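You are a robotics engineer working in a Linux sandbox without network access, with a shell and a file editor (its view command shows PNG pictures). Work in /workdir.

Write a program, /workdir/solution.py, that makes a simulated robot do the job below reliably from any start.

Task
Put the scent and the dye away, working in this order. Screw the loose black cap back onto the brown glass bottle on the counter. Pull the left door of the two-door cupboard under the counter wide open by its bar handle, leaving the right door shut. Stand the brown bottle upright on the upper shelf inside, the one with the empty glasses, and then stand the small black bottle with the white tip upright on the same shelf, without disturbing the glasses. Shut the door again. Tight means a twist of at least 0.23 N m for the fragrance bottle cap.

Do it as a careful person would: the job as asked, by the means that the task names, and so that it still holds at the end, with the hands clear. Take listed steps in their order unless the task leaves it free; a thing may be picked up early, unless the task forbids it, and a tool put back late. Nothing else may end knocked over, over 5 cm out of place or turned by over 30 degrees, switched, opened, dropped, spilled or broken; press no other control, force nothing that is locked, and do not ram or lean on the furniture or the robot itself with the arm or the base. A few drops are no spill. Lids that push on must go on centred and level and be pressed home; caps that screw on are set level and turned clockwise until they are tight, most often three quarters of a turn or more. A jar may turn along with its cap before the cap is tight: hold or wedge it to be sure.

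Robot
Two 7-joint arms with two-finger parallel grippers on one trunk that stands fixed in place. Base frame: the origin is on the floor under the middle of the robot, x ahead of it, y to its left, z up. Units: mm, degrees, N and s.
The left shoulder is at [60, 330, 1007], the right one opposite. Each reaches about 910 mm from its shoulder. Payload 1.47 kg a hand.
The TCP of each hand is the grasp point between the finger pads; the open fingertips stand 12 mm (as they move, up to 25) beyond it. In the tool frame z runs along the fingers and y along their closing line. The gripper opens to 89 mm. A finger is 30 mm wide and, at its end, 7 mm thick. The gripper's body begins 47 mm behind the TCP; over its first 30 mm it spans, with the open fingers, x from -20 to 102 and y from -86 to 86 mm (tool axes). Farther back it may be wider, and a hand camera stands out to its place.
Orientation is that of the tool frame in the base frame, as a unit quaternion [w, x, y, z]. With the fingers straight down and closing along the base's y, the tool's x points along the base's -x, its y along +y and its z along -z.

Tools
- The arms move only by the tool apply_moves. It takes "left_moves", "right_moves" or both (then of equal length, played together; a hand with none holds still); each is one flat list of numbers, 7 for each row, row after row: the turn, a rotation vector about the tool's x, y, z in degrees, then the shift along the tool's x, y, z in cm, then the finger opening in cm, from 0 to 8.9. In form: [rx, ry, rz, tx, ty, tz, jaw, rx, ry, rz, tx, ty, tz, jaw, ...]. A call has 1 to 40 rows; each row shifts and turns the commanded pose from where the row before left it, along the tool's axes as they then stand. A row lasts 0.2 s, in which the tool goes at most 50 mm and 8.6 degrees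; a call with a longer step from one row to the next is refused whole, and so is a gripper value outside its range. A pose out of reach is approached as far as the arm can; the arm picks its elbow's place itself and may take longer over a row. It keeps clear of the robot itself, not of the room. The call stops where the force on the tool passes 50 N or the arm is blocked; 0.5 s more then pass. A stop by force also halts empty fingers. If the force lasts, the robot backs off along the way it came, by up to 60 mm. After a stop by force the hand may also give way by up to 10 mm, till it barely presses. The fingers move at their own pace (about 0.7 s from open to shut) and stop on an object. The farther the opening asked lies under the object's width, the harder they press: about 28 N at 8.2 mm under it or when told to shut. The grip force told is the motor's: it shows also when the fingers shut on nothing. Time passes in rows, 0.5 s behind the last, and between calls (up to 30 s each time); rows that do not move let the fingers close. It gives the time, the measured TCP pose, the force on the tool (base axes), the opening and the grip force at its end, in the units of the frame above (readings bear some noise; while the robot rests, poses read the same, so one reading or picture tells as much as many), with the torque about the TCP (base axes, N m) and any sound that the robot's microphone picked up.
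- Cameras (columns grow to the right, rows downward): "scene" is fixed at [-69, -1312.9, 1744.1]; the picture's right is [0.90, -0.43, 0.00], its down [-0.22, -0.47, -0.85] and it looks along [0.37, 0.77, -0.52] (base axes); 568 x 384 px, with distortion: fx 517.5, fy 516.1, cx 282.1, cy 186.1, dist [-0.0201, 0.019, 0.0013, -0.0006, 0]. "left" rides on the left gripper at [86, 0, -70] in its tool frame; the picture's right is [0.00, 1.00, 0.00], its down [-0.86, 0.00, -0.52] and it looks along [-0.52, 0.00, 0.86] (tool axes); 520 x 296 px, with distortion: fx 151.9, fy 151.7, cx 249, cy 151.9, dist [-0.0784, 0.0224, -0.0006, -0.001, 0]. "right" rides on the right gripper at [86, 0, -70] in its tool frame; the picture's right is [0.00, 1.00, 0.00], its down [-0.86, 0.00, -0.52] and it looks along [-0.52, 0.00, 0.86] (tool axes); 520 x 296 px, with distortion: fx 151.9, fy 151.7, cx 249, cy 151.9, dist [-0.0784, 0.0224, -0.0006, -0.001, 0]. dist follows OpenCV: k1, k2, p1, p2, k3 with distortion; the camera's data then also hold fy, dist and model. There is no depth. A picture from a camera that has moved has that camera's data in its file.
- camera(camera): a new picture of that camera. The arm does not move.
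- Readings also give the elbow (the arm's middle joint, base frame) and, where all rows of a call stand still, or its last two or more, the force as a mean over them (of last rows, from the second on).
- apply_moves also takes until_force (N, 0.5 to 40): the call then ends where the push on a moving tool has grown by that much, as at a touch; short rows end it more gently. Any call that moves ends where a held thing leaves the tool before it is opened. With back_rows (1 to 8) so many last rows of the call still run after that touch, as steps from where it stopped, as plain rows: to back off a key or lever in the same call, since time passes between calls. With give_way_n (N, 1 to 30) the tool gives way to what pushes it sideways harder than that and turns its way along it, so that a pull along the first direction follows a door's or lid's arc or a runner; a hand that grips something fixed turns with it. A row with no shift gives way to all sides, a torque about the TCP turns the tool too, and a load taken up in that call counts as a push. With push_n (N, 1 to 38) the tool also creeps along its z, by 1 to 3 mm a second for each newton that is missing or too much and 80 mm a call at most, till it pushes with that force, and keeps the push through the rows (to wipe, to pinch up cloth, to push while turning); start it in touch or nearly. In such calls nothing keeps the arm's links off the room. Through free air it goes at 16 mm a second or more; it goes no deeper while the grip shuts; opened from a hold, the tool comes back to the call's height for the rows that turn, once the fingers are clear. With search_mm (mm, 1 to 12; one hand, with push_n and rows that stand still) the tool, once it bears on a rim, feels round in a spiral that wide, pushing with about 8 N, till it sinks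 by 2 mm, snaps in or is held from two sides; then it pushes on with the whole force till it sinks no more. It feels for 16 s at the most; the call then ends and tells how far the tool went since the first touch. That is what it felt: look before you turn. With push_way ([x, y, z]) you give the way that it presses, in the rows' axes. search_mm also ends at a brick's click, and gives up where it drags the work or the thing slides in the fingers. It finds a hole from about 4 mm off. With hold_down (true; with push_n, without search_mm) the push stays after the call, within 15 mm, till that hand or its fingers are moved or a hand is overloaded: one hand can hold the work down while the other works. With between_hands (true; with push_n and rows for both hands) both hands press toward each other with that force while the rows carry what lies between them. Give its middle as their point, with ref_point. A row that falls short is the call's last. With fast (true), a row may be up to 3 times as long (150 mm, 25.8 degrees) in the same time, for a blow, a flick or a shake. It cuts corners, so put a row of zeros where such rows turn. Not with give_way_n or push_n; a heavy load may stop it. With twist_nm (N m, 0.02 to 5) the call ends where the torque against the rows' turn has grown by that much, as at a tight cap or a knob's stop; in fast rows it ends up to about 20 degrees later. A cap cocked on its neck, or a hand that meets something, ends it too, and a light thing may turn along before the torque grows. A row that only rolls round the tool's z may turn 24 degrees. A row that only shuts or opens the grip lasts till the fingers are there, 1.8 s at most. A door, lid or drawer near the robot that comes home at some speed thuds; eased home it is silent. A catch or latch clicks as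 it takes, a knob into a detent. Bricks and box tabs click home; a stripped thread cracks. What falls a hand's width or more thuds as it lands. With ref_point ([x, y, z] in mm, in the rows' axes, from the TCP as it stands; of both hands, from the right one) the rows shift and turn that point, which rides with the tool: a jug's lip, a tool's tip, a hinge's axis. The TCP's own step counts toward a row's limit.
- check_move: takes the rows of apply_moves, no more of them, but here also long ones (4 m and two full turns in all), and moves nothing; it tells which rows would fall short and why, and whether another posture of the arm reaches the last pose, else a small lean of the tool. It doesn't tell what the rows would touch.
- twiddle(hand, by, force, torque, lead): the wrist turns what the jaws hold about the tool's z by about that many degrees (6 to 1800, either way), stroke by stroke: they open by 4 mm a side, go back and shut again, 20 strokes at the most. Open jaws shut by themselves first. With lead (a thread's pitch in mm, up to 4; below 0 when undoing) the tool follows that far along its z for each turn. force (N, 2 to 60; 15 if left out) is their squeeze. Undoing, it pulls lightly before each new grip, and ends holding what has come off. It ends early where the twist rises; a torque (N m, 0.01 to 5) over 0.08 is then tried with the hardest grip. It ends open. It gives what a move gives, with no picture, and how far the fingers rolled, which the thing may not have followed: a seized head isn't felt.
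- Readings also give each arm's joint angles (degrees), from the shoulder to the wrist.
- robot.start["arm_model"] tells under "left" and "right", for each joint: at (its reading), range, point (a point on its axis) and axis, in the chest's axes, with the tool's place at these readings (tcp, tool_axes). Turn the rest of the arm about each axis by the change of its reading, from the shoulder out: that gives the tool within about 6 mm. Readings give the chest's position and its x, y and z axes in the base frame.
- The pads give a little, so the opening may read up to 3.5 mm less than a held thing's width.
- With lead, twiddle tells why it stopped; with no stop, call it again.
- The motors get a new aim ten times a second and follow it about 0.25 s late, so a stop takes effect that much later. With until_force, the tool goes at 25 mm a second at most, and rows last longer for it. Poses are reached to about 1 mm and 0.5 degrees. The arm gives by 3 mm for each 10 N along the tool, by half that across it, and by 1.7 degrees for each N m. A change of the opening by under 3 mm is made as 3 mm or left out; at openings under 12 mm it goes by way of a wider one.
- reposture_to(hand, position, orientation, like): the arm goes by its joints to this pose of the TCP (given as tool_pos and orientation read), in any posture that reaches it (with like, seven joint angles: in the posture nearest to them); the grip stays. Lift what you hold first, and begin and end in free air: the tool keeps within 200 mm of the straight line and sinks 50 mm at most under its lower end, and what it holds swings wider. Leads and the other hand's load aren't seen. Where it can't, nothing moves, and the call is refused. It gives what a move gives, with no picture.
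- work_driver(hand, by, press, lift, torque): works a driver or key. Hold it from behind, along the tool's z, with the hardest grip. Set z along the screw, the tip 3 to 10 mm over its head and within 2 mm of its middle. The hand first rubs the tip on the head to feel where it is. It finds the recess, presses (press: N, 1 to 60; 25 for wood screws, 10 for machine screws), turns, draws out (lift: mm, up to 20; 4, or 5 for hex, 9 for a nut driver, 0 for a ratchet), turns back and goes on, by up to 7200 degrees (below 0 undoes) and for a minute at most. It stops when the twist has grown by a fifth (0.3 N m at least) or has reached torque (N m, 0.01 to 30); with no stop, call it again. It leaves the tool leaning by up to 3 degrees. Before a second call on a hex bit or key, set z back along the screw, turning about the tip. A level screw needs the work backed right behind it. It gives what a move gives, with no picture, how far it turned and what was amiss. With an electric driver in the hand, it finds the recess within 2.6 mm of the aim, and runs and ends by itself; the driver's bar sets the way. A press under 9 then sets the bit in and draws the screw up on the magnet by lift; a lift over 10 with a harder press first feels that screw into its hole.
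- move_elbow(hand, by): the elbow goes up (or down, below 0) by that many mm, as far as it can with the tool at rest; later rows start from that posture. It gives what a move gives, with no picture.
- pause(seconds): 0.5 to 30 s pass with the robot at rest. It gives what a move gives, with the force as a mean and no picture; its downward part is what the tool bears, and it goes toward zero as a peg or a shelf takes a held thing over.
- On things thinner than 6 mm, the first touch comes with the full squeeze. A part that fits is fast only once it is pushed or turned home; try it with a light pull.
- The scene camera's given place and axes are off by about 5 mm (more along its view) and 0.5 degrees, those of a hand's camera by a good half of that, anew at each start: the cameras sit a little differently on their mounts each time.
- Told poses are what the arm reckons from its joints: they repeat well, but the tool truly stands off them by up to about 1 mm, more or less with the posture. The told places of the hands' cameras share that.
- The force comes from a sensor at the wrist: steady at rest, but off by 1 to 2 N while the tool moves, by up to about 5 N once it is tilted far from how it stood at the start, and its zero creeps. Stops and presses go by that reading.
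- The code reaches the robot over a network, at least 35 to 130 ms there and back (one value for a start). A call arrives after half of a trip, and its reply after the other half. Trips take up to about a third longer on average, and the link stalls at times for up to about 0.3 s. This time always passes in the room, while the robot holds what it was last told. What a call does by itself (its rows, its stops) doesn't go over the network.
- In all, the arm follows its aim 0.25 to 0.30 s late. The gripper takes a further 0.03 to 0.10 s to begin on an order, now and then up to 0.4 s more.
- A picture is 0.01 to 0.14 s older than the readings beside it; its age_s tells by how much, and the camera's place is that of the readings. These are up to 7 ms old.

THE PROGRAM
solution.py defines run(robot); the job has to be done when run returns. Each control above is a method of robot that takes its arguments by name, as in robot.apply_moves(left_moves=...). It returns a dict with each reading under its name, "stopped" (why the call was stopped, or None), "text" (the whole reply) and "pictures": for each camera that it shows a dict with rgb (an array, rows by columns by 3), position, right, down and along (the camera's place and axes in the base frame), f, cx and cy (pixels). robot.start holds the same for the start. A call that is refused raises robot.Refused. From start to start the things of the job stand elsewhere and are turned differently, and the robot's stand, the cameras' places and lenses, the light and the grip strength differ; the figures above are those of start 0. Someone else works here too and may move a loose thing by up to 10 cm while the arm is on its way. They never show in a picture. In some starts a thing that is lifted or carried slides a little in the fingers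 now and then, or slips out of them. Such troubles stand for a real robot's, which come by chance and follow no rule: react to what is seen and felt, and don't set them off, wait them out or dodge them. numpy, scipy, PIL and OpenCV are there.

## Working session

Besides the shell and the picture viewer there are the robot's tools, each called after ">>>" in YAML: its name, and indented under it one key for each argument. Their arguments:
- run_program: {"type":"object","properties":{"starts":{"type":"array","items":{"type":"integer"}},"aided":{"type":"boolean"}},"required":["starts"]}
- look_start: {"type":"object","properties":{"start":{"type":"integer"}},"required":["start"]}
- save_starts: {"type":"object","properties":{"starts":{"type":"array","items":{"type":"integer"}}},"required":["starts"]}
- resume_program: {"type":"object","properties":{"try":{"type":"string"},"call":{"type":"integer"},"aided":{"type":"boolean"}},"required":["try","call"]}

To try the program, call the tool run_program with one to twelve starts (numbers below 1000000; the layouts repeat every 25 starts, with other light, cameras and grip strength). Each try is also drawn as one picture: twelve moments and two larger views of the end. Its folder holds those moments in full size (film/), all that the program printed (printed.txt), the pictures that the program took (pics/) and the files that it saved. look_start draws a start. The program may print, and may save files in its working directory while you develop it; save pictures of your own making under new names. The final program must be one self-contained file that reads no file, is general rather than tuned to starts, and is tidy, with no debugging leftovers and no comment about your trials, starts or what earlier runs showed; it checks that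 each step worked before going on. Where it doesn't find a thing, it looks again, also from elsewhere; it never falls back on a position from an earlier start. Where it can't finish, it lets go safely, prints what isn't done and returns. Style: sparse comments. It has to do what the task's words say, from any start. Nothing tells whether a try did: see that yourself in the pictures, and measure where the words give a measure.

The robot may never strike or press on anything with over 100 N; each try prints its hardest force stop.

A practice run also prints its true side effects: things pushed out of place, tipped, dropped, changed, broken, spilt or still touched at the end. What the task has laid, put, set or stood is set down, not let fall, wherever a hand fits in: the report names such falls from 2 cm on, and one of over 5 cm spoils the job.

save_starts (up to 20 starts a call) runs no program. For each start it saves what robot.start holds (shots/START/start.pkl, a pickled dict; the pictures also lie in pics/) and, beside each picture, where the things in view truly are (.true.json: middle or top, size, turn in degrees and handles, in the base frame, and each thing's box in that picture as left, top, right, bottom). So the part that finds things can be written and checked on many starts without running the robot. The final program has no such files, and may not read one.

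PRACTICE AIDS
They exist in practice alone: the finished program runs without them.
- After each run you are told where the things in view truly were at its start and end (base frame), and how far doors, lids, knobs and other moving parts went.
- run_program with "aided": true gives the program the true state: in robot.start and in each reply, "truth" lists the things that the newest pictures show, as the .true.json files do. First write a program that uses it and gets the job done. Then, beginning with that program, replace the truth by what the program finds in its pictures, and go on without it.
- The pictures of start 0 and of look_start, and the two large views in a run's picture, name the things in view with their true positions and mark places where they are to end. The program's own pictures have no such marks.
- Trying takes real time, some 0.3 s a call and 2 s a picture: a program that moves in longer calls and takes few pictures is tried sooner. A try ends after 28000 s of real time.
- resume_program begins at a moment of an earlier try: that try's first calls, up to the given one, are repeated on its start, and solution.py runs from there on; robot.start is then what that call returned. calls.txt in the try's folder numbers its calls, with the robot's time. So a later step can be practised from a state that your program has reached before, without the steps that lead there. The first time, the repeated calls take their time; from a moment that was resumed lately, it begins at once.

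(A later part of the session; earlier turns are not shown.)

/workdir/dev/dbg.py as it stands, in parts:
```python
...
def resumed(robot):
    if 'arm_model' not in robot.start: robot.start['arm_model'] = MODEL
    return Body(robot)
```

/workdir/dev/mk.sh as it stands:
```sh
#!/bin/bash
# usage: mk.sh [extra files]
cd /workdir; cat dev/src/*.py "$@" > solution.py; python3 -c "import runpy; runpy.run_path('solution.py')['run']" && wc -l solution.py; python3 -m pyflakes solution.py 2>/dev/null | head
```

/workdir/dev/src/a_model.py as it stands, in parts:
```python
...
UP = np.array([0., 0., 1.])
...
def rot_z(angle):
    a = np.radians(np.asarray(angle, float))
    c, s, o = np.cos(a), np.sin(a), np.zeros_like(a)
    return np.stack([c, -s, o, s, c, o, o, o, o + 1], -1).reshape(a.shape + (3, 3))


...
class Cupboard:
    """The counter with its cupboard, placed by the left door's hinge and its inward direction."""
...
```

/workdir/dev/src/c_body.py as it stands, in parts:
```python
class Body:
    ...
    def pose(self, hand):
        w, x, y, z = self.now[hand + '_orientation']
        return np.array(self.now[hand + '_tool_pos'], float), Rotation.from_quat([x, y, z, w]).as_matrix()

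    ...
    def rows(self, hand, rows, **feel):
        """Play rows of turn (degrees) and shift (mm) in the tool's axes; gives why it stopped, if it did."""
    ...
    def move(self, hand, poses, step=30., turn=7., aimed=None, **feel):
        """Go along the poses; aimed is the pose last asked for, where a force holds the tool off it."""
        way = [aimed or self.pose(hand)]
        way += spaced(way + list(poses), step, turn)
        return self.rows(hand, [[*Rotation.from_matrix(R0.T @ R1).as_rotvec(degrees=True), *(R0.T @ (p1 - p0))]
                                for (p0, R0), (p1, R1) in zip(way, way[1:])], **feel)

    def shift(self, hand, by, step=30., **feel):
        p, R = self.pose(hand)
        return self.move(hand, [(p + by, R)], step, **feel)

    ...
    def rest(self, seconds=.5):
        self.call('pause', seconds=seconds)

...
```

View /tmp/m.png

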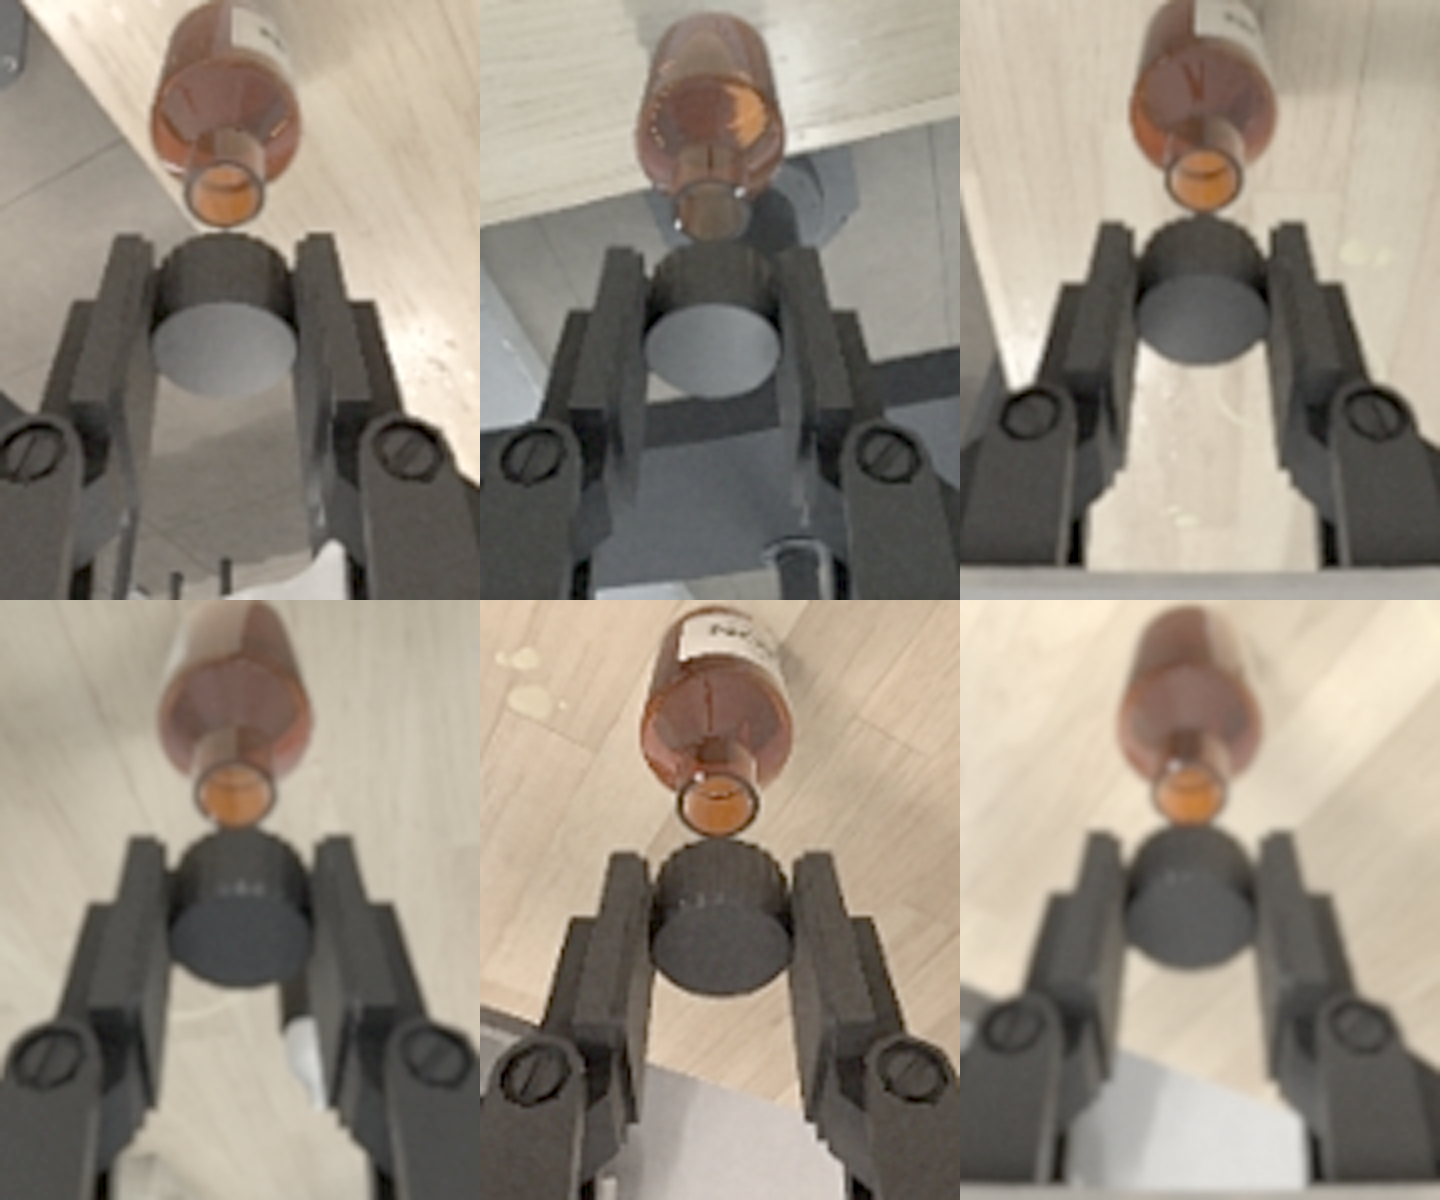

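```bash
cd /workdir; cat > /tmp/x1.py <<'EOF'


def run(robot):
    b = resumed(robot)
    for cam in ('right',):
        r = robot.camera(camera=cam)
        for t in r['truth']:
            if 'fragr' in t['name']: print(t)
    print(b.pose('right'))
    b.rest()
    b.shift('right', -30 * UP, 2.2, until_force=3.)
    r = robot.camera(camera='right')
    for t in r['truth']:
        if 'fragr' in t['name']: print(t)
    b.rows('right', [[0, 0, 0, 0, 0, 3]] + [[0] * 6] * 4)
    r = robot.camera(camera='right')
    for t in r['truth']:
        if 'fragr' in t['name']: print(t)
    b.rows('right', [[0, 0, 0, 0, 0, -8]] + [[0] * 6] * 4)
    r = robot.camera(camera='right')
    for t in r['truth']:
        if 'fragr' in t['name']: print(t)
EOF
dev/mk.sh dev/dbg.py /tmp/x1.py
```

```text
1875 solution.py
```

>>> resume_program:
  try: "032_start8"
  call: 50
  aided: true

```text
start 8: the program ran to its end; ended at 109 s after 8 calls; force stops 0; side effects: oil lemon/cap is still touched; picture: runs/033_start8/film.png
truly, at the start (base frame, mm): lemon fragrance bottle middle [835.0, 66.0, 960.0], turned 96.0 degrees; left wax counter cupboard door middle [632.0, -64.0, 510.0], turned to 0.0 degrees (shut 0.0, open 94.0); dye bottle middle [747.0, -20.0, 954.0], turned -90.0 degrees
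truly, at the end (base frame, mm): lemon fragrance bottle middle [637.0, -116.0, 960.0], turned 65.0 degrees; left wax counter cupboard door middle [632.0, -64.0, 510.0], turned to 0.0 degrees (shut 0.0, open 94.0); dye bottle middle [747.0, -20.0, 954.0], turned -90.0 degrees; fragrance bottle cap middle [642.0, -111.0, 1020.0], turned -67.0 degrees; dropper cap middle [747.0, -20.0, 989.0], turned -90.0 degrees; candle wick middle [1003.0, -80.0, 973.0], turned -90.0 degrees; wick tin middle [1003.0, -64.0, 940.0], turned -90.0 degrees; decoration mould middle [980.0, -374.0, 921.0], turned -78.0 degrees
truly, parts that move: left wax counter cupboard door turns from 0 (shut) to 94 (open) degrees: 0 at the start, 0 to 0 on the way, 0 at the end; top wax counter drawer slides from 0 (shut) to 475 (open) mm: 0 at the start, 0 to 0 on the way, 0 at the end; second wax counter drawer slides from 0 (shut) to 475 (open) mm: 0 at the start, 0 to 0 on the way, 0 at the end
{'name': 'lemon fragrance bottle', 'centre': [639.0, -117.0, 960.0], 'size': [47.0, 47.0, 100.0], 'yaw': 65.0, 'tilt': 0, 'foot_top_z': [910.0, 1010.0]}
{'name': 'fragrance bottle cap', 'centre': [639.0, -116.0, 1036.0], 'size': [28.0, 28.0, 18.0], 'yaw': -76.0, 'tilt': 2, 'foot_top_z': [1027.0, 1046.0]}
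(array([ 638.9, -116.9, 1052.1]), array([[ 0.5,  0.9,  0. ],
       [ 0.9, -0.5,  0. ],
       [ 0. ,  0. , -1. ]]))
   #1 t103.3 pause r {'seconds': 0.5} p[640.0, -117.4, 1051.9] F[0.1, -0.4, 0.4] T[0.06, 0.01, 0.01] w27.5/28 
   #2 t105.4 apply_ r14 {'until_force': 3.0} p[640.6, -117.3, 1043.2] F[0.2, -0.6, -0.2] T[0.09, 0.02, 0.0] w28.1/1 stopped in row 7 (right hand): the force on the tool changed by as muc
{'name': 'lemon fragrance bottle', 'centre': [637.0, -116.0, 960.0], 'size': [47.0, 47.0, 100.0], 'yaw': 65.0, 'tilt': 0, 'foot_top_z': [910.0, 1010.0]}
{'name': 'fragrance bottle cap', 'centre': [643.0, -111.0, 1016.0], 'size': [28.0, 28.0, 18.0], 'yaw': -66.0, 'tilt': 37, 'foot_top_z': [998.0, 1035.0]}
   #3 t107.2 apply_ r5  p[639.5, -117.0, 1040.2] F[0.4, -0.5, 1.1] T[0.09, 0.01, 0.0] w28.1/1 
{'name': 'lemon fragrance bottle', 'centre': [637.0, -116.0, 960.0], 'size': [47.0, 47.0, 100.0], 'yaw': 65.0, 'tilt': 0, 'foot_top_z': [910.0, 1010.0]}
{'name': 'fragrance bottle cap', 'centre': [642.0, -111.0, 1013.0], 'size': [28.0, 28.0, 18.0], 'yaw': -66.0, 'tilt': 38, 'foot_top_z': [994.0, 1032.0]}
   #4 t108.9 apply_ r5  p[639.4, -117.2, 1047.9] F[0.1, -0.1, 0.3] T[0.02, 0.0, 0.0] w28.1/1 
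{'name': 'lemon fragrance bottle', 'centre': [637.0, -116.0, 960.0], 'size': [47.0, 47.0, 100.0], 'yaw': 65.0, 'tilt': 0, 'foot_top_z': [910.0, 1010.0]}
{'name': 'fragrance bottle cap', 'centre': [642.0, -111.0, 1020.0], 'size': [28.0, 28.0, 18.0], 'yaw': -67.0, 'tilt': 36, 'foot_top_z': [1002.0, 1039.0]}
```

```bash
cd /workdir; grep -n -B14 -A30 "Trouble" runs/032_start1/log.txt | cut -c1-210
```

```text
98-   #86 t176.8 apply_ r20  p[272.6, 205.4, 825.2] F[2.0, -0.5, -0.4] T[0.05, -0.03, -0.15] w12.0/28 
99-   #87 t178.0 apply_ r1  p[271.8, 205.5, 825.1] F[0.2, 0.1, -0.4] T[-0.01, 0.03, 0.01] w41.5/0 
100-   #88 t179.2 apply_ r3  p[272.3, 207.4, 895.2] F[0.1, -0.1, -0.7] T[0.0, 0.03, 0.02] w41.5/0 
101-   #89 t208.2 apply_ r21  p[562.3, -66.5, 1072.5] F[0.1, -0.1, -0.7] T[-0.01, -0.09, 0.02] w75.6/0 
102-  > right to the bottle n292 cost 2.8 lead True tag [-17.  20.] q [ 63.  -2. -19. 123. -86.  56. 115.] dev 2.4
103-   look 90 bottle {'dye': [717.6, 62.6], 'bottle': [641.2, -90.1]}
104-   #91 t209.9 apply_ r4  p[569.6, -68.0, 979.5] F[0.0, -0.1, -0.4] T[0.0, -0.05, 0.03] w75.6/0 
105-   look 92 bottle {'dye': [717.6, 62.6], 'bottle': [632.6, -87.1]}
106-   #93 t211.9 apply_ r4  p[631.9, -86.7, 951.5] F[-0.1, 0.0, -0.5] T[0.0, -0.06, 0.0] w75.6/0 
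107-   #94 t213.7 apply_ r1  p[632.1, -87.2, 951.6] F[-0.2, -0.1, -0.4] T[0.01, -0.07, 0.01] w45.1/28 
108-   fit bottle [ 2.   0.6 -4.3] 0.48
109-   #96 t215.5 apply_ r3  p[631.9, -86.4, 975.5] F[-0.1, -0.1, -1.9] T[-0.01, -0.08, 0.02] w45.1/28 
110-   fit bottle [-0.  -0.1 -0.1  0.7] 0.49
111-   #98 t220.4 apply_ r18  p[554.5, -60.7, 1035.1] F[-0.4, -0.2, -0.4] T[-0.01, -0.08, 0.05] w0.0/14 stopped in row 5 (right hand): the held thing left the tool; the comma
112:Trouble: the right hand was stopped (stopped in row 5 (right hand): the held thing left the tool; the commanded pose is now the measured one).
113-   #99 t221.4 apply_ r1  p[554.5, -60.5, 1035.4] F[-0.1, 0.0, -0.4] T[-0.01, -0.05, 0.02] w24.7/0 
114-   #100 t224.5 apply_ r12  p[346.3, 38.6, 1060.4] F[0.3, -0.1, -0.2] T[0.01, -0.02, -0.01] w24.7/0 
115-   survey (array([623.3, 179.5,   0. ]), -0.1) {'dye': [711.6, 65.3], 'bottle': [614.4, -79.4]}
116-   #104 t251.5 apply_ r6  p[544.8, -73.2, 1074.9] F[0.0, -0.1, -0.3] T[0.01, -0.05, 0.02] w75.6/0 
117-  > right to the bottle n305 cost 2.5 lead True tag [-6. 28.] q [ 60. -11. -21. 129. -84.  41. 103.] dev 1.7
118-   look 105 bottle {'dye': [711.6, 65.3], 'bottle': [620.7, -80.9]}
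119-   #106 t253.1 apply_ r3  p[550.0, -73.1, 988.9] F[0.0, 0.0, -0.1] T[0.01, -0.02, 0.02] w75.6/0 
120-   look 107 bottle {'dye': [711.6, 65.3], 'bottle': [611.0, -79.6]}
121-   #108 t255.0 apply_ r4  p[611.0, -79.2, 952.1] F[-0.2, -0.1, -0.4] T[0.01, -0.08, 0.03] w75.6/0 
122-   #109 t256.8 apply_ r1  p[611.0, -79.2, 952.0] F[0.0, 0.0, -0.3] T[0.01, -0.05, 0.03] w46.3/28 
123-   fit bottle [ 0.9  1.3 -4.4] 0.52
124-   #111 t258.3 apply_ r3  p[610.8, -79.6, 975.9] F[0.1, -0.1, -2.0] T[0.02, -0.06, 0.02] w46.3/27 
125-   fit bottle [ 0.8  0.   0.3 -2. ] 0.55
126-   #113 t265.5 apply_ r19  p[483.5, -26.2, 601.4] F[0.1, -0.3, -1.8] T[0.01, -0.03, 0.03] w46.3/28 
127-  > right to set the bottle down n126 cost 2.6 lead True tag [ 698. -136.  520.] q [ 66.  64. -11. 103. -82.  53. 163.] dev 1.6
128-   fit bottle [ 0.2  0.2  1.  -1.2] 0.51
129-   #115 t268.1 apply_ r7  p[697.3, -135.3, 591.8] F[0.1, 0.3, -1.5] T[0.0, 0.0, -0.03] w46.3/28 
130-   #116 t270.8 apply_ r13 {'until_force': 4.0} p[697.8, -135.8, 561.3] F[0.6, -0.5, 0.3] T[-0.02, -0.01, 0.04] w46.3/28 stopped in row 10 (right hand): the force on the tool changed by as mu
131-   fit bottle [ 1.4  0.1  0.7 -0.8] 0.53
132-   #118 t272.6 apply_ r1  p[697.5, -135.6, 561.3] F[0.1, -0.1, -0.3] T[-0.01, -0.03, 0.01] w75.6/0 
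133-   #119 t273.8 apply_ r3  p[642.3, -107.9, 593.9] F[0.2, -0.3, -0.4] T[0.0, -0.03, 0.02] w75.6/0 
134-   fit bottle [ 1.9  0.3 -5. ] 0.5
135-   #121 t276.3 apply_ r7  p[483.5, -25.3, 622.5] F[0.3, -0.1, -0.4] T[-0.02, -0.04, 0.0] w75.6/0 
136-   #122 t303.9 apply_ r38  p[434.0, 126.0, 902.8] F[-0.1, -0.3, -0.4] T[0.01, -0.06, 0.05] w57.6/0 
137-   #123 t305.0 repost r  dev 0.4 p[438.5, 151.6, 920.7] F[-0.1, -0.2, -0.4] T[0.01, -0.08, 0.04] w57.6/0 
138-   #124 t306.9 apply_ r6  p[444.8, 188.8, 949.8] F[-0.1, 0.0, -0.7] T[0.0, -0.1, 0.0] w57.6/0 
139-   #125 t307.9 repost r  dev 0.8 p[450.3, 205.7, 966.3] F[0.1, -0.4, -0.5] T[0.03, -0.07, 0.05] w57.6/0 
140-   #126 t309.5 apply_ r5  p[461.3, 225.6, 996.9] F[0.0, -0.2, -0.6] T[0.01, -0.09, 0.03] w57.6/0 
141-   #127 t310.6 repost r  dev 0.7 p[469.7, 235.7, 1017.1] F[-0.2, -0.1, -0.5] T[0.02, -0.09, 0.02] w57.6/0 
142-   #128 t312.4 apply_ r6  p[491.0, 242.8, 1040.2] F[0.0, -0.1, -0.6] T[0.01, -0.09, 0.03] w57.6/0 
```

```bash
cd /workdir; grep -n -A60 "to the handle" runs/032_start7/log.txt | cut -c1-200 | head -16; echo; grep -A12 "to the door" runs/032_start{7,5,17,10,1}/log.txt | cut -c1-220 | cut -d- -f2-
```

```text
92:  > right to the handle n174 cost 2.6 lead False tag [  0.   1. 180.  42.  75. 819.   0.] q [  36.  -28.  -10.  166. -100.   24.  -64.] dev 1.5
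93-   #83 t172.7 apply_ r1  p[399.1, -172.0, 896.9] F[0.3, 0.0, 0.1] T[-0.01, 0.03, -0.01] w41.4/0 
94-   #84 t174.5 apply_ r6  p[480.5, -172.0, 822.5] F[0.1, -0.1, 0.0] T[-0.01, -0.01, 0.01] w41.4/0 
95-   #85 t175.7 apply_ r1  p[480.6, -170.9, 822.7] F[0.4, 2.5, 0.0] T[-0.01, 0.03, 0.01] w12.2/28 
96-   #86 t178.9 apply_ r13  p[401.7, -151.2, 822.6] F[2.6, 5.0, -0.1] T[-0.11, 0.08, -0.07] w12.2/28 
97-   #87 t180.5 apply_ r1  p[401.9, -151.3, 822.7] F[0.3, -0.2, 0.0] T[0.01, 0.02, 0.01] w41.4/0 
98-   #88 t182.1 apply_ r5  p[403.5, -153.7, 825.4] F[0.2, -0.1, -0.3] T[0.0, 0.01, 0.01] w41.4/0 
99-   #89 t183.5 apply_ r1  p[404.4, -152.1, 826.1] F[0.8, 3.1, 0.4] T[-0.01, 0.06, 0.01] w12.2/28 
100-   #90 t188.1 apply_ r20  p[187.1, 79.6, 826.1] F[-1.3, -1.5, 0.0] T[0.01, -0.06, -0.15] w12.2/28 
101-   #91 t189.3 apply_ r1  p[187.4, 79.9, 826.2] F[0.1, -0.1, -0.3] T[0.01, 0.01, 0.0] w41.4/0 
102-   #92 t190.5 apply_ r3  p[180.4, 96.0, 894.2] F[0.1, -0.5, -0.1] T[0.06, 0.02, 0.01] w41.4/0 
103-   #93 t218.8 apply_ r26  p[536.2, -33.6, 1075.0] F[0.1, -0.1, -0.3] T[0.01, -0.05, 0.02] w75.6/0 
104-  > right to the bottle n305 cost 3.8 lead True tag [ 9. 28.] q [  7. -11.  25. 130. -85.  17. 100.] dev 4.8
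105-   look 94 bottle {'dye': [611.2, 128.8], 'bottle': [606.6, -21.6]}
106-   #95 t220.3 apply_ r3  p[536.5, -32.5, 988.9] F[0.1, -0.1, 0.2] T[0.0, 0.01, 0.01] w75.6/0 
107-   look 96 bottle {'dye': [611.2, 128.8], 'bottle': [606.2, -21.7]}

30    1  180   50   15 -290] q [ 60.  54.  20.  59. -13. 109.   7.] dev 3.0
   #170 t368.4 apply_ r1  p[233.1, 149.9, 849.7] F[-0.2, 0.1, 0.0] T[-0.02, -0.02, 0.04] w0.0/20 
   #171 t376.2 apply_ r36  p[472.1, -107.1, 790.3] F[0.0, -0.1, 0.0] T[0.01, -0.01, 0.04] w0.0/20  heard: click
   #172 t378.8 apply_ r15 {'until_force': 10.0} p[497.4, -110.9, 790.8] F[-0.9, 0.0, 0.1] T[-0.03, -0.06, 0.01] w0.0/21 stopped in row 10 (right hand): the force on the tool changed by as mu
   #173 t380.1 apply_ r3  p[421.2, -68.2, 813.9] F[0.4, 0.0, 0.0] T[0.0, -0.01, -0.01] w0.0/21 
Done.
-
200] q [-72. -42.  44. 165.  37.  55.  65.] dev 2.3
   #187 t409.0 apply_ l1  p[282.5, 464.8, 849.9] F[0.3, 0.3, -0.4] T[-0.05, 0.05, 0.0] w0.0/16 
   #188 t416.8 apply_ l36  p[563.5, 396.2, 788.8] F[0.6, 1.3, 0.1] T[-0.12, 0.06, -0.03] w0.0/16  heard: click
   #189 t418.9 apply_ l11 {'until_force': 10.0} p[576.8, 405.5, 790.1] F[-1.4, -1.0, 1.4] T[-0.08, 0.02, -0.02] w0.0/16 stopped in row 8 (left hand): the force on the tool changed by as much
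   #190 t420.3 apply_ l4  p[528.9, 354.1, 845.3] F[0.8, 1.1, 0.1] T[-0.1, 0.07, 0.02] w0.0/17 
Done.
-
30.    0.  180.   50.   15. -200.] q [  3.  42.  32.  84. -40.  97. -21.] dev 2.2
   #161 t369.4 apply_ r1  p[543.7, -204.5, 850.4] F[-0.1, 0.0, -0.3] T[-0.06, 0.01, -0.01] w0.0/22 
   #162 t377.3 apply_ r36  p[467.5, -492.1, 789.3] F[0.0, 0.0, -0.4] T[-0.1, -0.02, 0.0] w0.0/22  heard: click
   #163 t379.6 apply_ r11 {'until_force': 10.0} p[478.5, -506.8, 790.0] F[-0.5, 0.8, -0.3] T[-0.13, -0.03, 0.0] w0.0/22 stopped in row 9 (right hand): the force on the tool changed by as muc
   #164 t381.0 apply_ r4  p[454.5, -424.0, 813.7] F[0.5, -0.5, -0.8] T[-0.13, -0.02, -0.04] w0.0/22 
Done.
-
30.    0.  180.   88.   15. -290.] q [ 61.  33.  16.  93. -12.  58. -38.] dev 0.4
   #116 t276.3 apply_ r1  p[235.4, 238.3, 850.6] F[-0.4, 0.1, -0.3] T[-0.03, -0.05, 0.0] w0.0/22 
   #117 t284.2 apply_ r36  p[470.2, -6.2, 789.7] F[-2.3, 0.6, -1.9] T[-0.16, -0.33, 0.12] w0.0/23  heard: click
   #118 t286.8 apply_ r15 {'until_force': 10.0} p[496.3, -10.6, 789.9] F[-4.0, -0.2, -1.3] T[-0.14, -0.38, 0.19] w0.0/23 stopped in row 10 (right hand): the force on the tool changed by as mu
   #119 t288.2 apply_ r4  p[421.1, 30.6, 812.8] F[-1.9, 0.0, -2.4] T[-0.17, -0.37, 0.13] w0.0/23 
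Done.
-
30.    0.  180.   88.   15. -290.] q [ 25.  68.  75.  73. -64.  85. -17.] dev 3.0
   #157 t359.1 apply_ r1  p[341.6, 247.3, 850.1] F[0.3, 0.0, -0.4] T[0.0, 0.05, 0.01] w0.0/20 
   #158 t367.6 apply_ r39  p[570.8, -106.7, 791.9] F[0.1, -0.2, -0.2] T[-0.01, -0.04, 0.03] w0.0/20  heard: click
   #159 t370.2 apply_ r15 {'until_force': 10.0} p[597.9, -110.5, 790.2] F[-1.4, 0.0, 0.2] T[-0.04, -0.07, -0.01] w0.0/21 stopped in row 10 (right hand): the force on the tool changed by as mu
   #160 t371.7 apply_ r4  p[522.0, -68.7, 813.3] F[0.1, 0.1, -0.4] T[-0.03, -0.05, -0.02] w0.0/21 
Done.
```

```bash
cd /workdir; cat > /tmp/x1.py <<'EOF'


def run(robot):
    b = resumed(robot)
    cup = Cupboard(523., 179.3, 0.)
    p, R = b.pose('right')
    def at(a):
        return cup.hinge + rot_z(-a) @ (p - cup.hinge), rot_z(-a) @ R
    for a in (2, 4, 6, 9, 12, 16, 20, 24):
        st = b.move('right', [at(a)], 3, until_force=8.)
        r = robot.camera(camera='scene')
        print([t for t in r['truth'] if 'door' in t['name']][:1])
        if st: break
EOF
dev/mk.sh dev/dbg.py /tmp/x1.py
```

```text
1866 solution.py
```

>>> resume_program:
  try: "032_start7"
  call: 90
  aided: true

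```text
start 7: the program ran to its end; ended at 204 s after 16 calls; force stops 0; side effects: counter u2 door1 is still touched; picture: runs/034_start7/film.png
truly, at the start (base frame, mm): lemon fragrance bottle middle [801.0, 54.0, 960.0], turned 74.0 degrees; left wax counter cupboard door middle [532.0, -14.0, 510.0], turned to 0.0 degrees (shut 0.0, open 94.0); dye bottle middle [610.0, 131.0, 954.0], turned -90.0 degrees; dropper cap middle [610.0, 131.0, 989.0], turned -90.0 degrees; fragrance bottle cap middle [610.0, -220.0, 919.0], turned -90.0 degrees
truly, at the end (base frame, mm): lemon fragrance bottle middle [605.0, -21.0, 960.0], turned 84.0 degrees; left wax counter cupboard door middle [344.0, 108.0, 510.0], turned to 70.9 degrees (shut 0.0, open 94.0); dye bottle middle [610.0, 131.0, 954.0], turned -90.0 degrees
truly, parts that move: left wax counter cupboard door turns from 0 (shut) to 94 (open) degrees: 0 at the start, 0 to 71 on the way, 70.9 at the end; top wax counter drawer slides from 0 (shut) to 475 (open) mm: 0 at the start, 0 to 0 on the way, 0 at the end; right wax counter cupboard door turns from 0 (shut) to 94 (open) degrees: 0 at the start, 0 to 0 on the way, 0 at the end
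s': [0.0, 0.0, -1.0], 'pivot': [523.0, 179.0, 509.0], 'now': 68.0, 'shut_open': [0.0, 94.0]}]
   #2 t191.4 apply_ r5 {'until_force': 8.0} p[180.5, 103.4, 825.8] F[-2.6, -0.9, 0.6] T[-0.01, 0.04, -0.01] w12.2/2 
[{'name': 'left wax counter cupboard door', 'centre': [345.0, 105.0, 510.0], 'handles': [[182.0, 95.0, 746.0]], 'moves': 'turns', 'axis': [0.0, 0.0, -1.0], 'pivot': [523.0, 179.0, 509.0], 'now': 70.0, 'shut_open': [0.0, 94.0]}]
   #3 t192.9 apply_ r4 {'until_force': 8.0} p[178.4, 113.6, 825.2] F[-3.2, -3.1, -0.6] T[-0.02, 0.1, -0.04] w12.5/2 
[{'name': 'left wax counter cupboard door', 'centre': [344.0, 108.0, 510.0], 'handles': [[181.0, 101.0, 746.0]], 'moves': 'turns', 'axis': [0.0, 0.0, -1.0], 'pivot': [523.0, 179.0, 509.0], 'now': 71.0, 'shut_open': [0.0, 94.0]}]
   #4 t194.9 apply_ r7 {'until_force': 8.0} p[176.2, 135.3, 826.7] F[0.0, 0.0, -0.2] T[-0.02, 0.0, 0.0] w11.8/0 
[{'name': 'left wax counter cupboard door', 'centre': [344.0, 108.0, 510.0], 'handles': [[181.0, 101.0, 746.0]], 'moves': 'turns', 'axis': [0.0, 0.0, -1.0], 'pivot': [523.0, 179.0, 509.0], 'now': 71.0, 'shut_open': [0.0, 94.0]}]
   #5 t196.8 apply_ r6 {'until_force': 8.0} p[173.7, 151.6, 825.8] F[-0.3, -0.1, -0.2] T[0.0, -0.05, 0.01] w11.8/0 
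[{'name': 'left wax counter cupboard door', 'centre': [344.0, 108.0, 510.0], 'handles': [[181.0, 101.0, 746.0]], 'moves': 'turns', 'axis': [0.0, 0.0, -1.0], 'pivot': [523.0, 179.0, 509.0], 'now': 70.9, 'shut_open': [0.0, 94.0]}]
   #6 t199.2 apply_ r9 {'until_force': 8.0} p[172.3, 175.8, 825.2] F[0.1, -0.4, 0.0] T[0.06, 0.02, 0.01] w11.8/0 
[{'name': 'left wax counter cupboard door', 'centre': [344.0, 108.0, 510.0], 'handles': [[181.0, 101.0, 746.0]], 'moves': 'turns', 'axis': [0.0, 0.0, -1.0], 'pivot': [523.0, 179.0, 509.0], 'now': 70.9, 'shut_open': [0.0, 94.0]}]
   #7 t201.7 apply_ r9 {'until_force': 8.0} p[172.9, 200.4, 826.5] F[0.0, -0.1, -0.2] T[0.0, 0.0, 0.01] w11.8/0 
[{'name': 'left wax counter cupboard door', 'centre': [344.0, 108.0, 510.0], 'handles': [[181.0, 101.0, 746.0]], 'moves': 'turns', 'axis': [0.0, 0.0, -1.0], 'pivot': [523.0, 179.0, 509.0], 'now': 70.9, 'shut_open': [0.0, 94.0]}]
   #8 t204.2 apply_ r9 {'until_force': 8.0} p[175.9, 224.4, 825.7] F[0.3, -0.1, 0.0] T[0.0, 0.04, -0.01] w11.8/0 
[{'name': 'left wax counter cupboard door', 'centre': [344.0, 108.0, 510.0], 'handles': [[181.0, 101.0, 746.0]], 'moves': 'turns', 'axis': [0.0, 0.0, -1.0], 'pivot': [523.0, 179.0, 509.0], 'now': 70.9, 'shut_open': [0.0, 94.0]}]
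```

```bash
cd /workdir; cat > /tmp/x1.py <<'EOF'


def run(robot):
    b = resumed(robot)
    b.jaw['right'] = 0.
    def show():
        r = robot.camera(camera='right')
        print('   ', [(t['centre'], t['tilt'], t['foot_top_z']) for t in r['truth'] if 'fragr' in t['name']])
    show()
    b.rest()
    b.shift('right', -30 * UP, 2.2, until_force=3.)
    show()
    b.rows('right', [[0, 0, 0, 0, 0, 3]] + [[0] * 6] * 4)
    show()
    b.rows('right', [[0, 0, 0, 0, 0, -8]] + [[0] * 6] * 4)
    show()
EOF
dev/mk.sh dev/dbg.py /tmp/x1.py
```

```text
1869 solution.py
```

>>> resume_program:
  try: "032_start8"
  call: 50
  aided: true

```text
start 8: the program ran to its end; ended at 110 s after 8 calls; force stops 0; side effects: oil lemon/cap is still touched; picture: runs/035_start8/film.png
truly, at the start (base frame, mm): lemon fragrance bottle middle [835.0, 66.0, 960.0], turned 96.0 degrees; left wax counter cupboard door middle [632.0, -64.0, 510.0], turned to 0.0 degrees (shut 0.0, open 94.0); dye bottle middle [747.0, -20.0, 954.0], turned -90.0 degrees
truly, at the end (base frame, mm): lemon fragrance bottle middle [639.0, -117.0, 960.0], turned 65.0 degrees; left wax counter cupboard door middle [632.0, -64.0, 510.0], turned to 0.0 degrees (shut 0.0, open 94.0); dye bottle middle [747.0, -20.0, 954.0], turned -90.0 degrees; fragrance bottle cap middle [640.0, -116.0, 1024.0], turned -76.0 degrees; dropper cap middle [747.0, -20.0, 989.0], turned -90.0 degrees; candle wick middle [1003.0, -80.0, 973.0], turned -90.0 degrees; wick tin middle [1003.0, -64.0, 940.0], turned -90.0 degrees; decoration mould middle [980.0, -374.0, 921.0], turned -78.0 degrees
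truly, parts that move: left wax counter cupboard door turns from 0 (shut) to 94 (open) degrees: 0 at the start, 0 to 0 on the way, 0 at the end
    [([639.0, -117.0, 960.0], 0, [910.0, 1010.0]), ([639.0, -116.0, 1036.0], 2, [1027.0, 1045.0])]
   #1 t103.3 pause r {'seconds': 0.5} p[640.0, -117.4, 1051.9] F[0.2, -0.5, 0.2] T[0.07, 0.02, 0.0] w27.5/28 
   #2 t105.9 apply_ r14 {'until_force': 3.0} p[639.4, -117.4, 1034.9] F[0.2, -0.5, 0.3] T[0.08, 0.03, 0.0] w27.5/28 stopped in row 10 (right hand): the force on the tool changed by as mu
    [([639.0, -117.0, 960.0], 0, [910.0, 1010.0]), ([640.0, -116.0, 1019.0], 2, [1010.0, 1028.0])]
   #3 t107.7 apply_ r5  p[639.8, -117.5, 1034.8] F[-0.1, -0.7, 4.0] T[0.04, 0.08, 0.0] w27.5/28 
    [([639.0, -117.0, 960.0], 0, [910.0, 1010.0]), ([640.0, -116.0, 1019.0], 2, [1010.0, 1028.0])]
   #4 t109.5 apply_ r5  p[639.9, -117.5, 1040.0] F[0.0, -0.4, 0.2] T[0.06, -0.01, 0.0] w27.5/28 
    [([639.0, -117.0, 960.0], 0, [910.0, 1010.0]), ([640.0, -116.0, 1024.0], 2, [1015.0, 1033.0])]
```

```bash
cd /workdir; grep -h -B1 -A3 "until_force': 3.0" runs/032_start{1,5,10}/log.txt | cut -c1-120 | head -40; sed -n 1,200p dev/mock.py
```

```text
   #50 t91.0 pause r {'seconds': 0.5} p[632.3, -89.1, 1052.2] F[0.1, 0.2, -0.2] T[-0.04, 0.03, 0.02] w27.1/28 
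   #51 t94.4 apply_ r14 {'until_force': 3.0} p[632.0, -89.3, 1028.3] F[0.1, 0.1, 0.2] T[-0.04, -0.01, 0.01] w27.1/28 sto
   #52 t95.4 apply_ r1  p[632.0, -89.3, 1028.1] F[0.1, 0.1, -0.1] T[-0.01, 0.01, 0.01] w47.5/0 
   #53 t96.2 apply_ r1  p[632.0, -89.3, 1028.3] F[0.1, 0.2, 0.0] T[-0.02, 0.01, 0.01] w47.5/0 
   #54 t98.7 apply_ r9  p[631.9, -89.5, 1028.5] F[0.1, 0.0, -0.3] T[0.0, 0.01, 0.02] w47.5/0 
--
   #53 t97.7 pause l {'seconds': 0.5} p[675.1, 451.3, 1051.8] F[0.2, -0.1, -0.1] T[0.01, 0.03, 0.0] w27.5/24 
   #54 t100.1 apply_ l14 {'until_force': 3.0} p[674.9, 451.7, 1037.5] F[-0.2, -0.1, 0.7] T[0.02, 0.0, 0.0] w27.5/24 stop
   #55 t101.7 apply_ l5  p[675.2, 451.7, 1037.3] F[-0.6, 0.0, 4.2] T[-0.04, 0.03, 0.0] w27.5/24 
   #56 t103.7 apply_ l7  p[675.6, 449.8, 1040.3] F[-0.1, 0.0, -0.1] T[0.01, -0.01, 0.01] w27.5/24 
   #57 t105.1 apply_ l9 {'until_force': 3.0} p[675.4, 449.7, 1037.4] F[0.0, 0.1, 0.8] T[0.02, 0.03, 0.0] w27.5/24 stoppe
   #58 t106.7 apply_ l5  p[675.5, 449.7, 1037.3] F[-0.1, 0.0, 4.0] T[0.04, 0.02, 0.0] w27.5/24 
   #59 t108.8 apply_ l7  p[676.3, 450.8, 1040.4] F[0.2, 0.0, 0.0] T[0.0, 0.02, -0.01] w27.5/24 
   #60 t111.2 apply_ l9 {'until_force': 3.0} p[676.0, 450.6, 1027.4] F[0.4, -0.1, 0.2] T[0.03, 0.03, 0.0] w27.5/24 stopp
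   #61 t112.2 apply_ l1  p[676.0, 450.5, 1027.4] F[0.1, -0.1, 0.0] T[0.01, 0.02, 0.0] w48.0/0 
   #62 t113.0 apply_ l1  p[676.0, 450.6, 1027.4] F[0.2, -0.2, -0.2] T[0.03, 0.02, 0.0] w48.0/0 
   #63 t113.8 apply_ l1  p[676.0, 450.6, 1027.4] F[0.1, -0.2, -0.2] T[0.02, 0.01, 0.0] w48.0/0 
--
   #40 t76.8 pause r {'seconds': 0.5} p[572.3, -277.3, 1052.2] F[0.0, -0.1, -0.1] T[0.02, 0.01, 0.0] w27.6/28 
   #41 t79.9 apply_ r14 {'until_force': 3.0} p[572.2, -277.2, 1027.7] F[0.5, -0.2, 0.7] T[-0.02, 0.04, 0.01] w27.6/28 st
   #42 t81.1 apply_ r1  p[572.2, -277.2, 1027.7] F[0.2, 0.1, 0.2] T[-0.02, 0.03, 0.01] w47.6/0 
   #43 t81.9 apply_ r1  p[572.3, -277.2, 1027.7] F[0.3, 0.1, 0.2] T[-0.02, 0.05, 0.0] w47.6/0 
   #44 t82.9 apply_ r2  p[572.2, -276.9, 1027.7] F[-0.1, -0.1, 0.0] T[0.02, 0.0, 0.01] w47.6/0 
exec(open('dev/off.py').read())
import types, traceback, os
class Refused(Exception): pass
class Mock:
    """kinematic stand-in: least-norm arms, things attach to shut fingers"""
    Refused=Refused
    def __init__(s,start,jitter=0):
        s.d,s.cup,s.th,s.arms=layout(start); s.start=s.d
        rng=np.random.default_rng(start+1000*jitter)
        if jitter:
            for n in s.th:
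                for k in range(50):
                    f=s.th[n]+np.r_[rng.uniform(-1,1,2)*80,0]
                    if s.cup.bears(f,22) and all(np.linalg.norm(f-g)>62 for m,g in s.th.items() if m!=n) and s.cup.local(f)[0]<340: s.th[n]=f; break
        s.q={h:np.radians(s.d[h+'_joint angles']) for h in HANDS}; s.w={h:89. for h in HANDS}; s.held={h:None for h in HANDS}
        s.t=0; s.n=0; s.door=0; s.pics=0; s.notes=[]; s.capped=False; s.rep=0; s.maxdoor=0; s.gap=(99,0); s.lean=0
    def reply(s,stopped=None):
        r={'stopped':stopped,'text':'','time_s':round(s.t,1)}; s.n+=1
        for h in HANDS:
            (p,),(R,)=s.arms[h].poses(s.q[h]); x,y,z,w=Rotation.from_matrix(R).as_quat()
            r.update({h+'_tool_pos':p.round(1).tolist(),h+'_orientation':[w,x,y,z],h+'_joint angles':np.degrees(s.q[h]).round(1).tolist(),h+'_gripper_width':s.w[h],h+'_force':[0,0,0],h+'_wrist_torque':[0,0,getattr(s,'tq',0)],h+'_grip_force':0})
        return r
    def carry(s,h):
        (p,),(R,)=s.arms[h].poses(s.q[h])
        g=Space(s.arms[h],s.w[h],s.cup.blocks(s.door,['bar','door']),Space(s.arms[OTHER[h]],s.w[OTHER[h]],[]).balls(s.q[OTHER[h]])).gaps(s.q[h])[0]
        s.gap=min(s.gap,(round(float(g[:2].min()),1),s.n,int(g[:2].argmin())))
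        if s.held[h] and s.held[h][0]=='bar':
            s.door=(bearing((BAR_U, BAR_V)) - bearing(s.cup.local(p + 6 * R[:, 2])) + 90) % 360 - 90; s.maxdoor=max(s.maxdoor,s.door)
        elif not s.held[h] and s.w[h]==0:
            for x in (-15,15):
                t=s.cup.local(p+R@(x,0,24.2)); a=(-bearing(t))%360-90
                if t[2]<868 and 120<np.hypot(*t[:2])<385 and s.door-8<a<s.door: s.door=max(a,0); s.firm=a<-.5
        elif s.held[h]:
            s.th[s.held[h][0]]=p+R@s.held[h][1]; s.lean=max(s.lean,np.degrees(np.arccos(min(1,(R@s.held[h][2])[2]))))
    def apply_moves(s,left_moves=None,right_moves=None,until_force=None,twist_nm=None,push_n=None):
        h='left' if left_moves else 'right'; rows=np.reshape(left_moves or right_moves,(-1,7)); a=s.arms[h]
        (p,),(R,)=a.poses(s.q[h]); s.t+=.6; stop=None
        for r in rows:
            roll=not r[[0,1,3,4,5]].any()
            assert np.linalg.norm(r[3:6])<=5 and np.linalg.norm(r[:3])<=(24 if roll else 8.6) and 0<=r[6]<=8.9,r
            p=p+R@r[3:6]*10; R=R@Rotation.from_rotvec(r[:3],degrees=True).as_matrix(); s.t+=.2
            q,miss=a.solve(s.q[h],p,R,6); s.q[h]=q[0]
            if miss[0]>3: s.notes.append(f'short{s.n}')
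            if r[6]==0 and not s.held[h] and s.w[h]>0:
                s.t+=.5; s.w[h]=0
                for n,f in s.th.items():
                    if np.linalg.norm((p+24*R[:,2]*(n=='cap')-f)[:2])<14 and -5<p[2]-f[2]<125:
                        s.w[h]=28. if p[2]-f[2]>105 else 2*SIZE[n][0]-1; s.held[h]=(n,R.T@(f-p),R.T@UP)
                if np.linalg.norm((p+6*R[:,2]-s.cup.at(BAR_U,BAR_V,0,s.door))[:2])<10 and p[2]<840: s.w[h]=11.6; s.held[h]=('bar',)
            elif r[6]>0: s.held[h]=None; s.w[h]=r[6]*10
            s.carry(h)
            if until_force and getattr(s,'firm',0): stop='force'; s.firm=0; break
            if until_force and s.held[h]:
                n=s.held[h][0]
                if n=='bar': hit=s.door<.3
                else:
                    f=s.th[n]; hit=f[2]<(SHELF if f[2]<700 else TOP+90 if n=='cap' and np.linalg.norm((f-s.th['bottle'])[:2])<8 else TOP)+1
                if hit: stop='force'; break
        if push_n: s.th.pop('cap'); s.held[h]=None; s.capped=True
        if twist_nm: stop='torque'; s.tq=.5
        return s.reply(stop)
    def reposture_to(s,hand,position,orientation,like):
        s.q[hand]=np.radians(like); s.t+=1.1; s.rep+=1; s.carry(hand); return s.reply()
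    def pause(s,seconds): s.t+=seconds; return s.reply()
def survey(self,pictures=None):
    m=self.body.robot
    if not self.cupboard:
        V=start_views(m.d,m.arms); self.cupboard=Cupboard(*m.cup.hinge[:2],m.cup.yaw)
        self.clutter=[b for b in find_clutter(V,m.cup,layout(m.s)[2]) if distance_to(np.array(list(m.th.values()))+5*UP,[b]).min()>25]
    self.things.update({n:m.th[n].copy() for n in self.standing()})
def look(self,hand,wanted,again=True): self.body.robot.pics+=1; return True
def see(self,hand): self.body.robot.pics+=1; return True
Job.survey,Job.look,Job.see_handles=survey,look,see
find_cupboard=lambda v:None
SLIP=float(os.environ.get('S',0))
class Eye:
    def __init__(s,j,h): s.j,s.h=j,h; j.body.robot.pics+=1
    def find_upright(s,*a): return np.zeros(3),1.
    def fit_outline(s,*a):
        L,m=s.j.load[s.h],s.j.body.robot; x=getattr(L,'x',np.zeros(4))
        if RNG.random()<SLIP*(.3 if not hasattr(L,'x') else 1):
            x=x+(RNG.uniform(2,8),RNG.uniform(0,8)*(L.gripped[1][0]>.3),0,0); f,u=L.slid(x); m.held[s.h]=(L.name,f,u); m.carry(s.h); m.notes.append(f'slip{x[0]:.0f}/{x[1]:.0f}')
        L.x=x; return x,1.
Job.view=lambda self,h,pictures=None: Eye(self,h)
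_att=Job.attempt; _app=Job.approach; _fetch=Job.fetch
def attempt(self,action,*a):
    m=self.body.robot; t=m.t; r=_att(self,action,*a); m.notes.append(f'[{m.t-t:.0f}]'); return r
def approach(self,plans,purpose):
    m=self.body.robot; t=m.t; p=_app(self,plans,purpose)
    if VERB: print(f'   {p.hand} {purpose} n{len(plans)} cost {p.cost:.1f} lead {bool(p.lead)} dt {m.t-t:.0f} tag {np.round(p.tag) if p.tag is not None else ""} q {np.degrees(p.joints[0]).round()} #{m.n}')
    if p.cost>4: m.notes.append(f'{purpose}:{p.cost:.1f}')
    return p
def fetch(self,name,merit):
    h=_fetch(self,name,merit); self.body.robot.notes.append(f'fetch-{name}-{h[0]}'); return h
Job.attempt,Job.approach,Job.fetch=attempt,approach,fetch
VERB=os.environ.get('V'); JIT=int(os.environ.get('J',0))
for st in map(int,sys.argv[1:]):
    m=Mock(st,JIT); m.s=st; t=time.time()
    import io,contextlib
    buf=io.StringIO()
    try:
        with contextlib.redirect_stdout(sys.stdout if VERB else buf): run(m)
    except Exception: traceback.print_exc()
    print(st,buf.getvalue().replace('\n',' '),f'sim {m.t:.0f} calls {m.n} rep {m.rep} pics {m.pics} door {m.maxdoor:.0f}/{m.door:.0f} gap {m.gap} lean {m.lean:.0f} cpu {time.time()-t:.0f}',*m.notes[:22],flush=True)
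```

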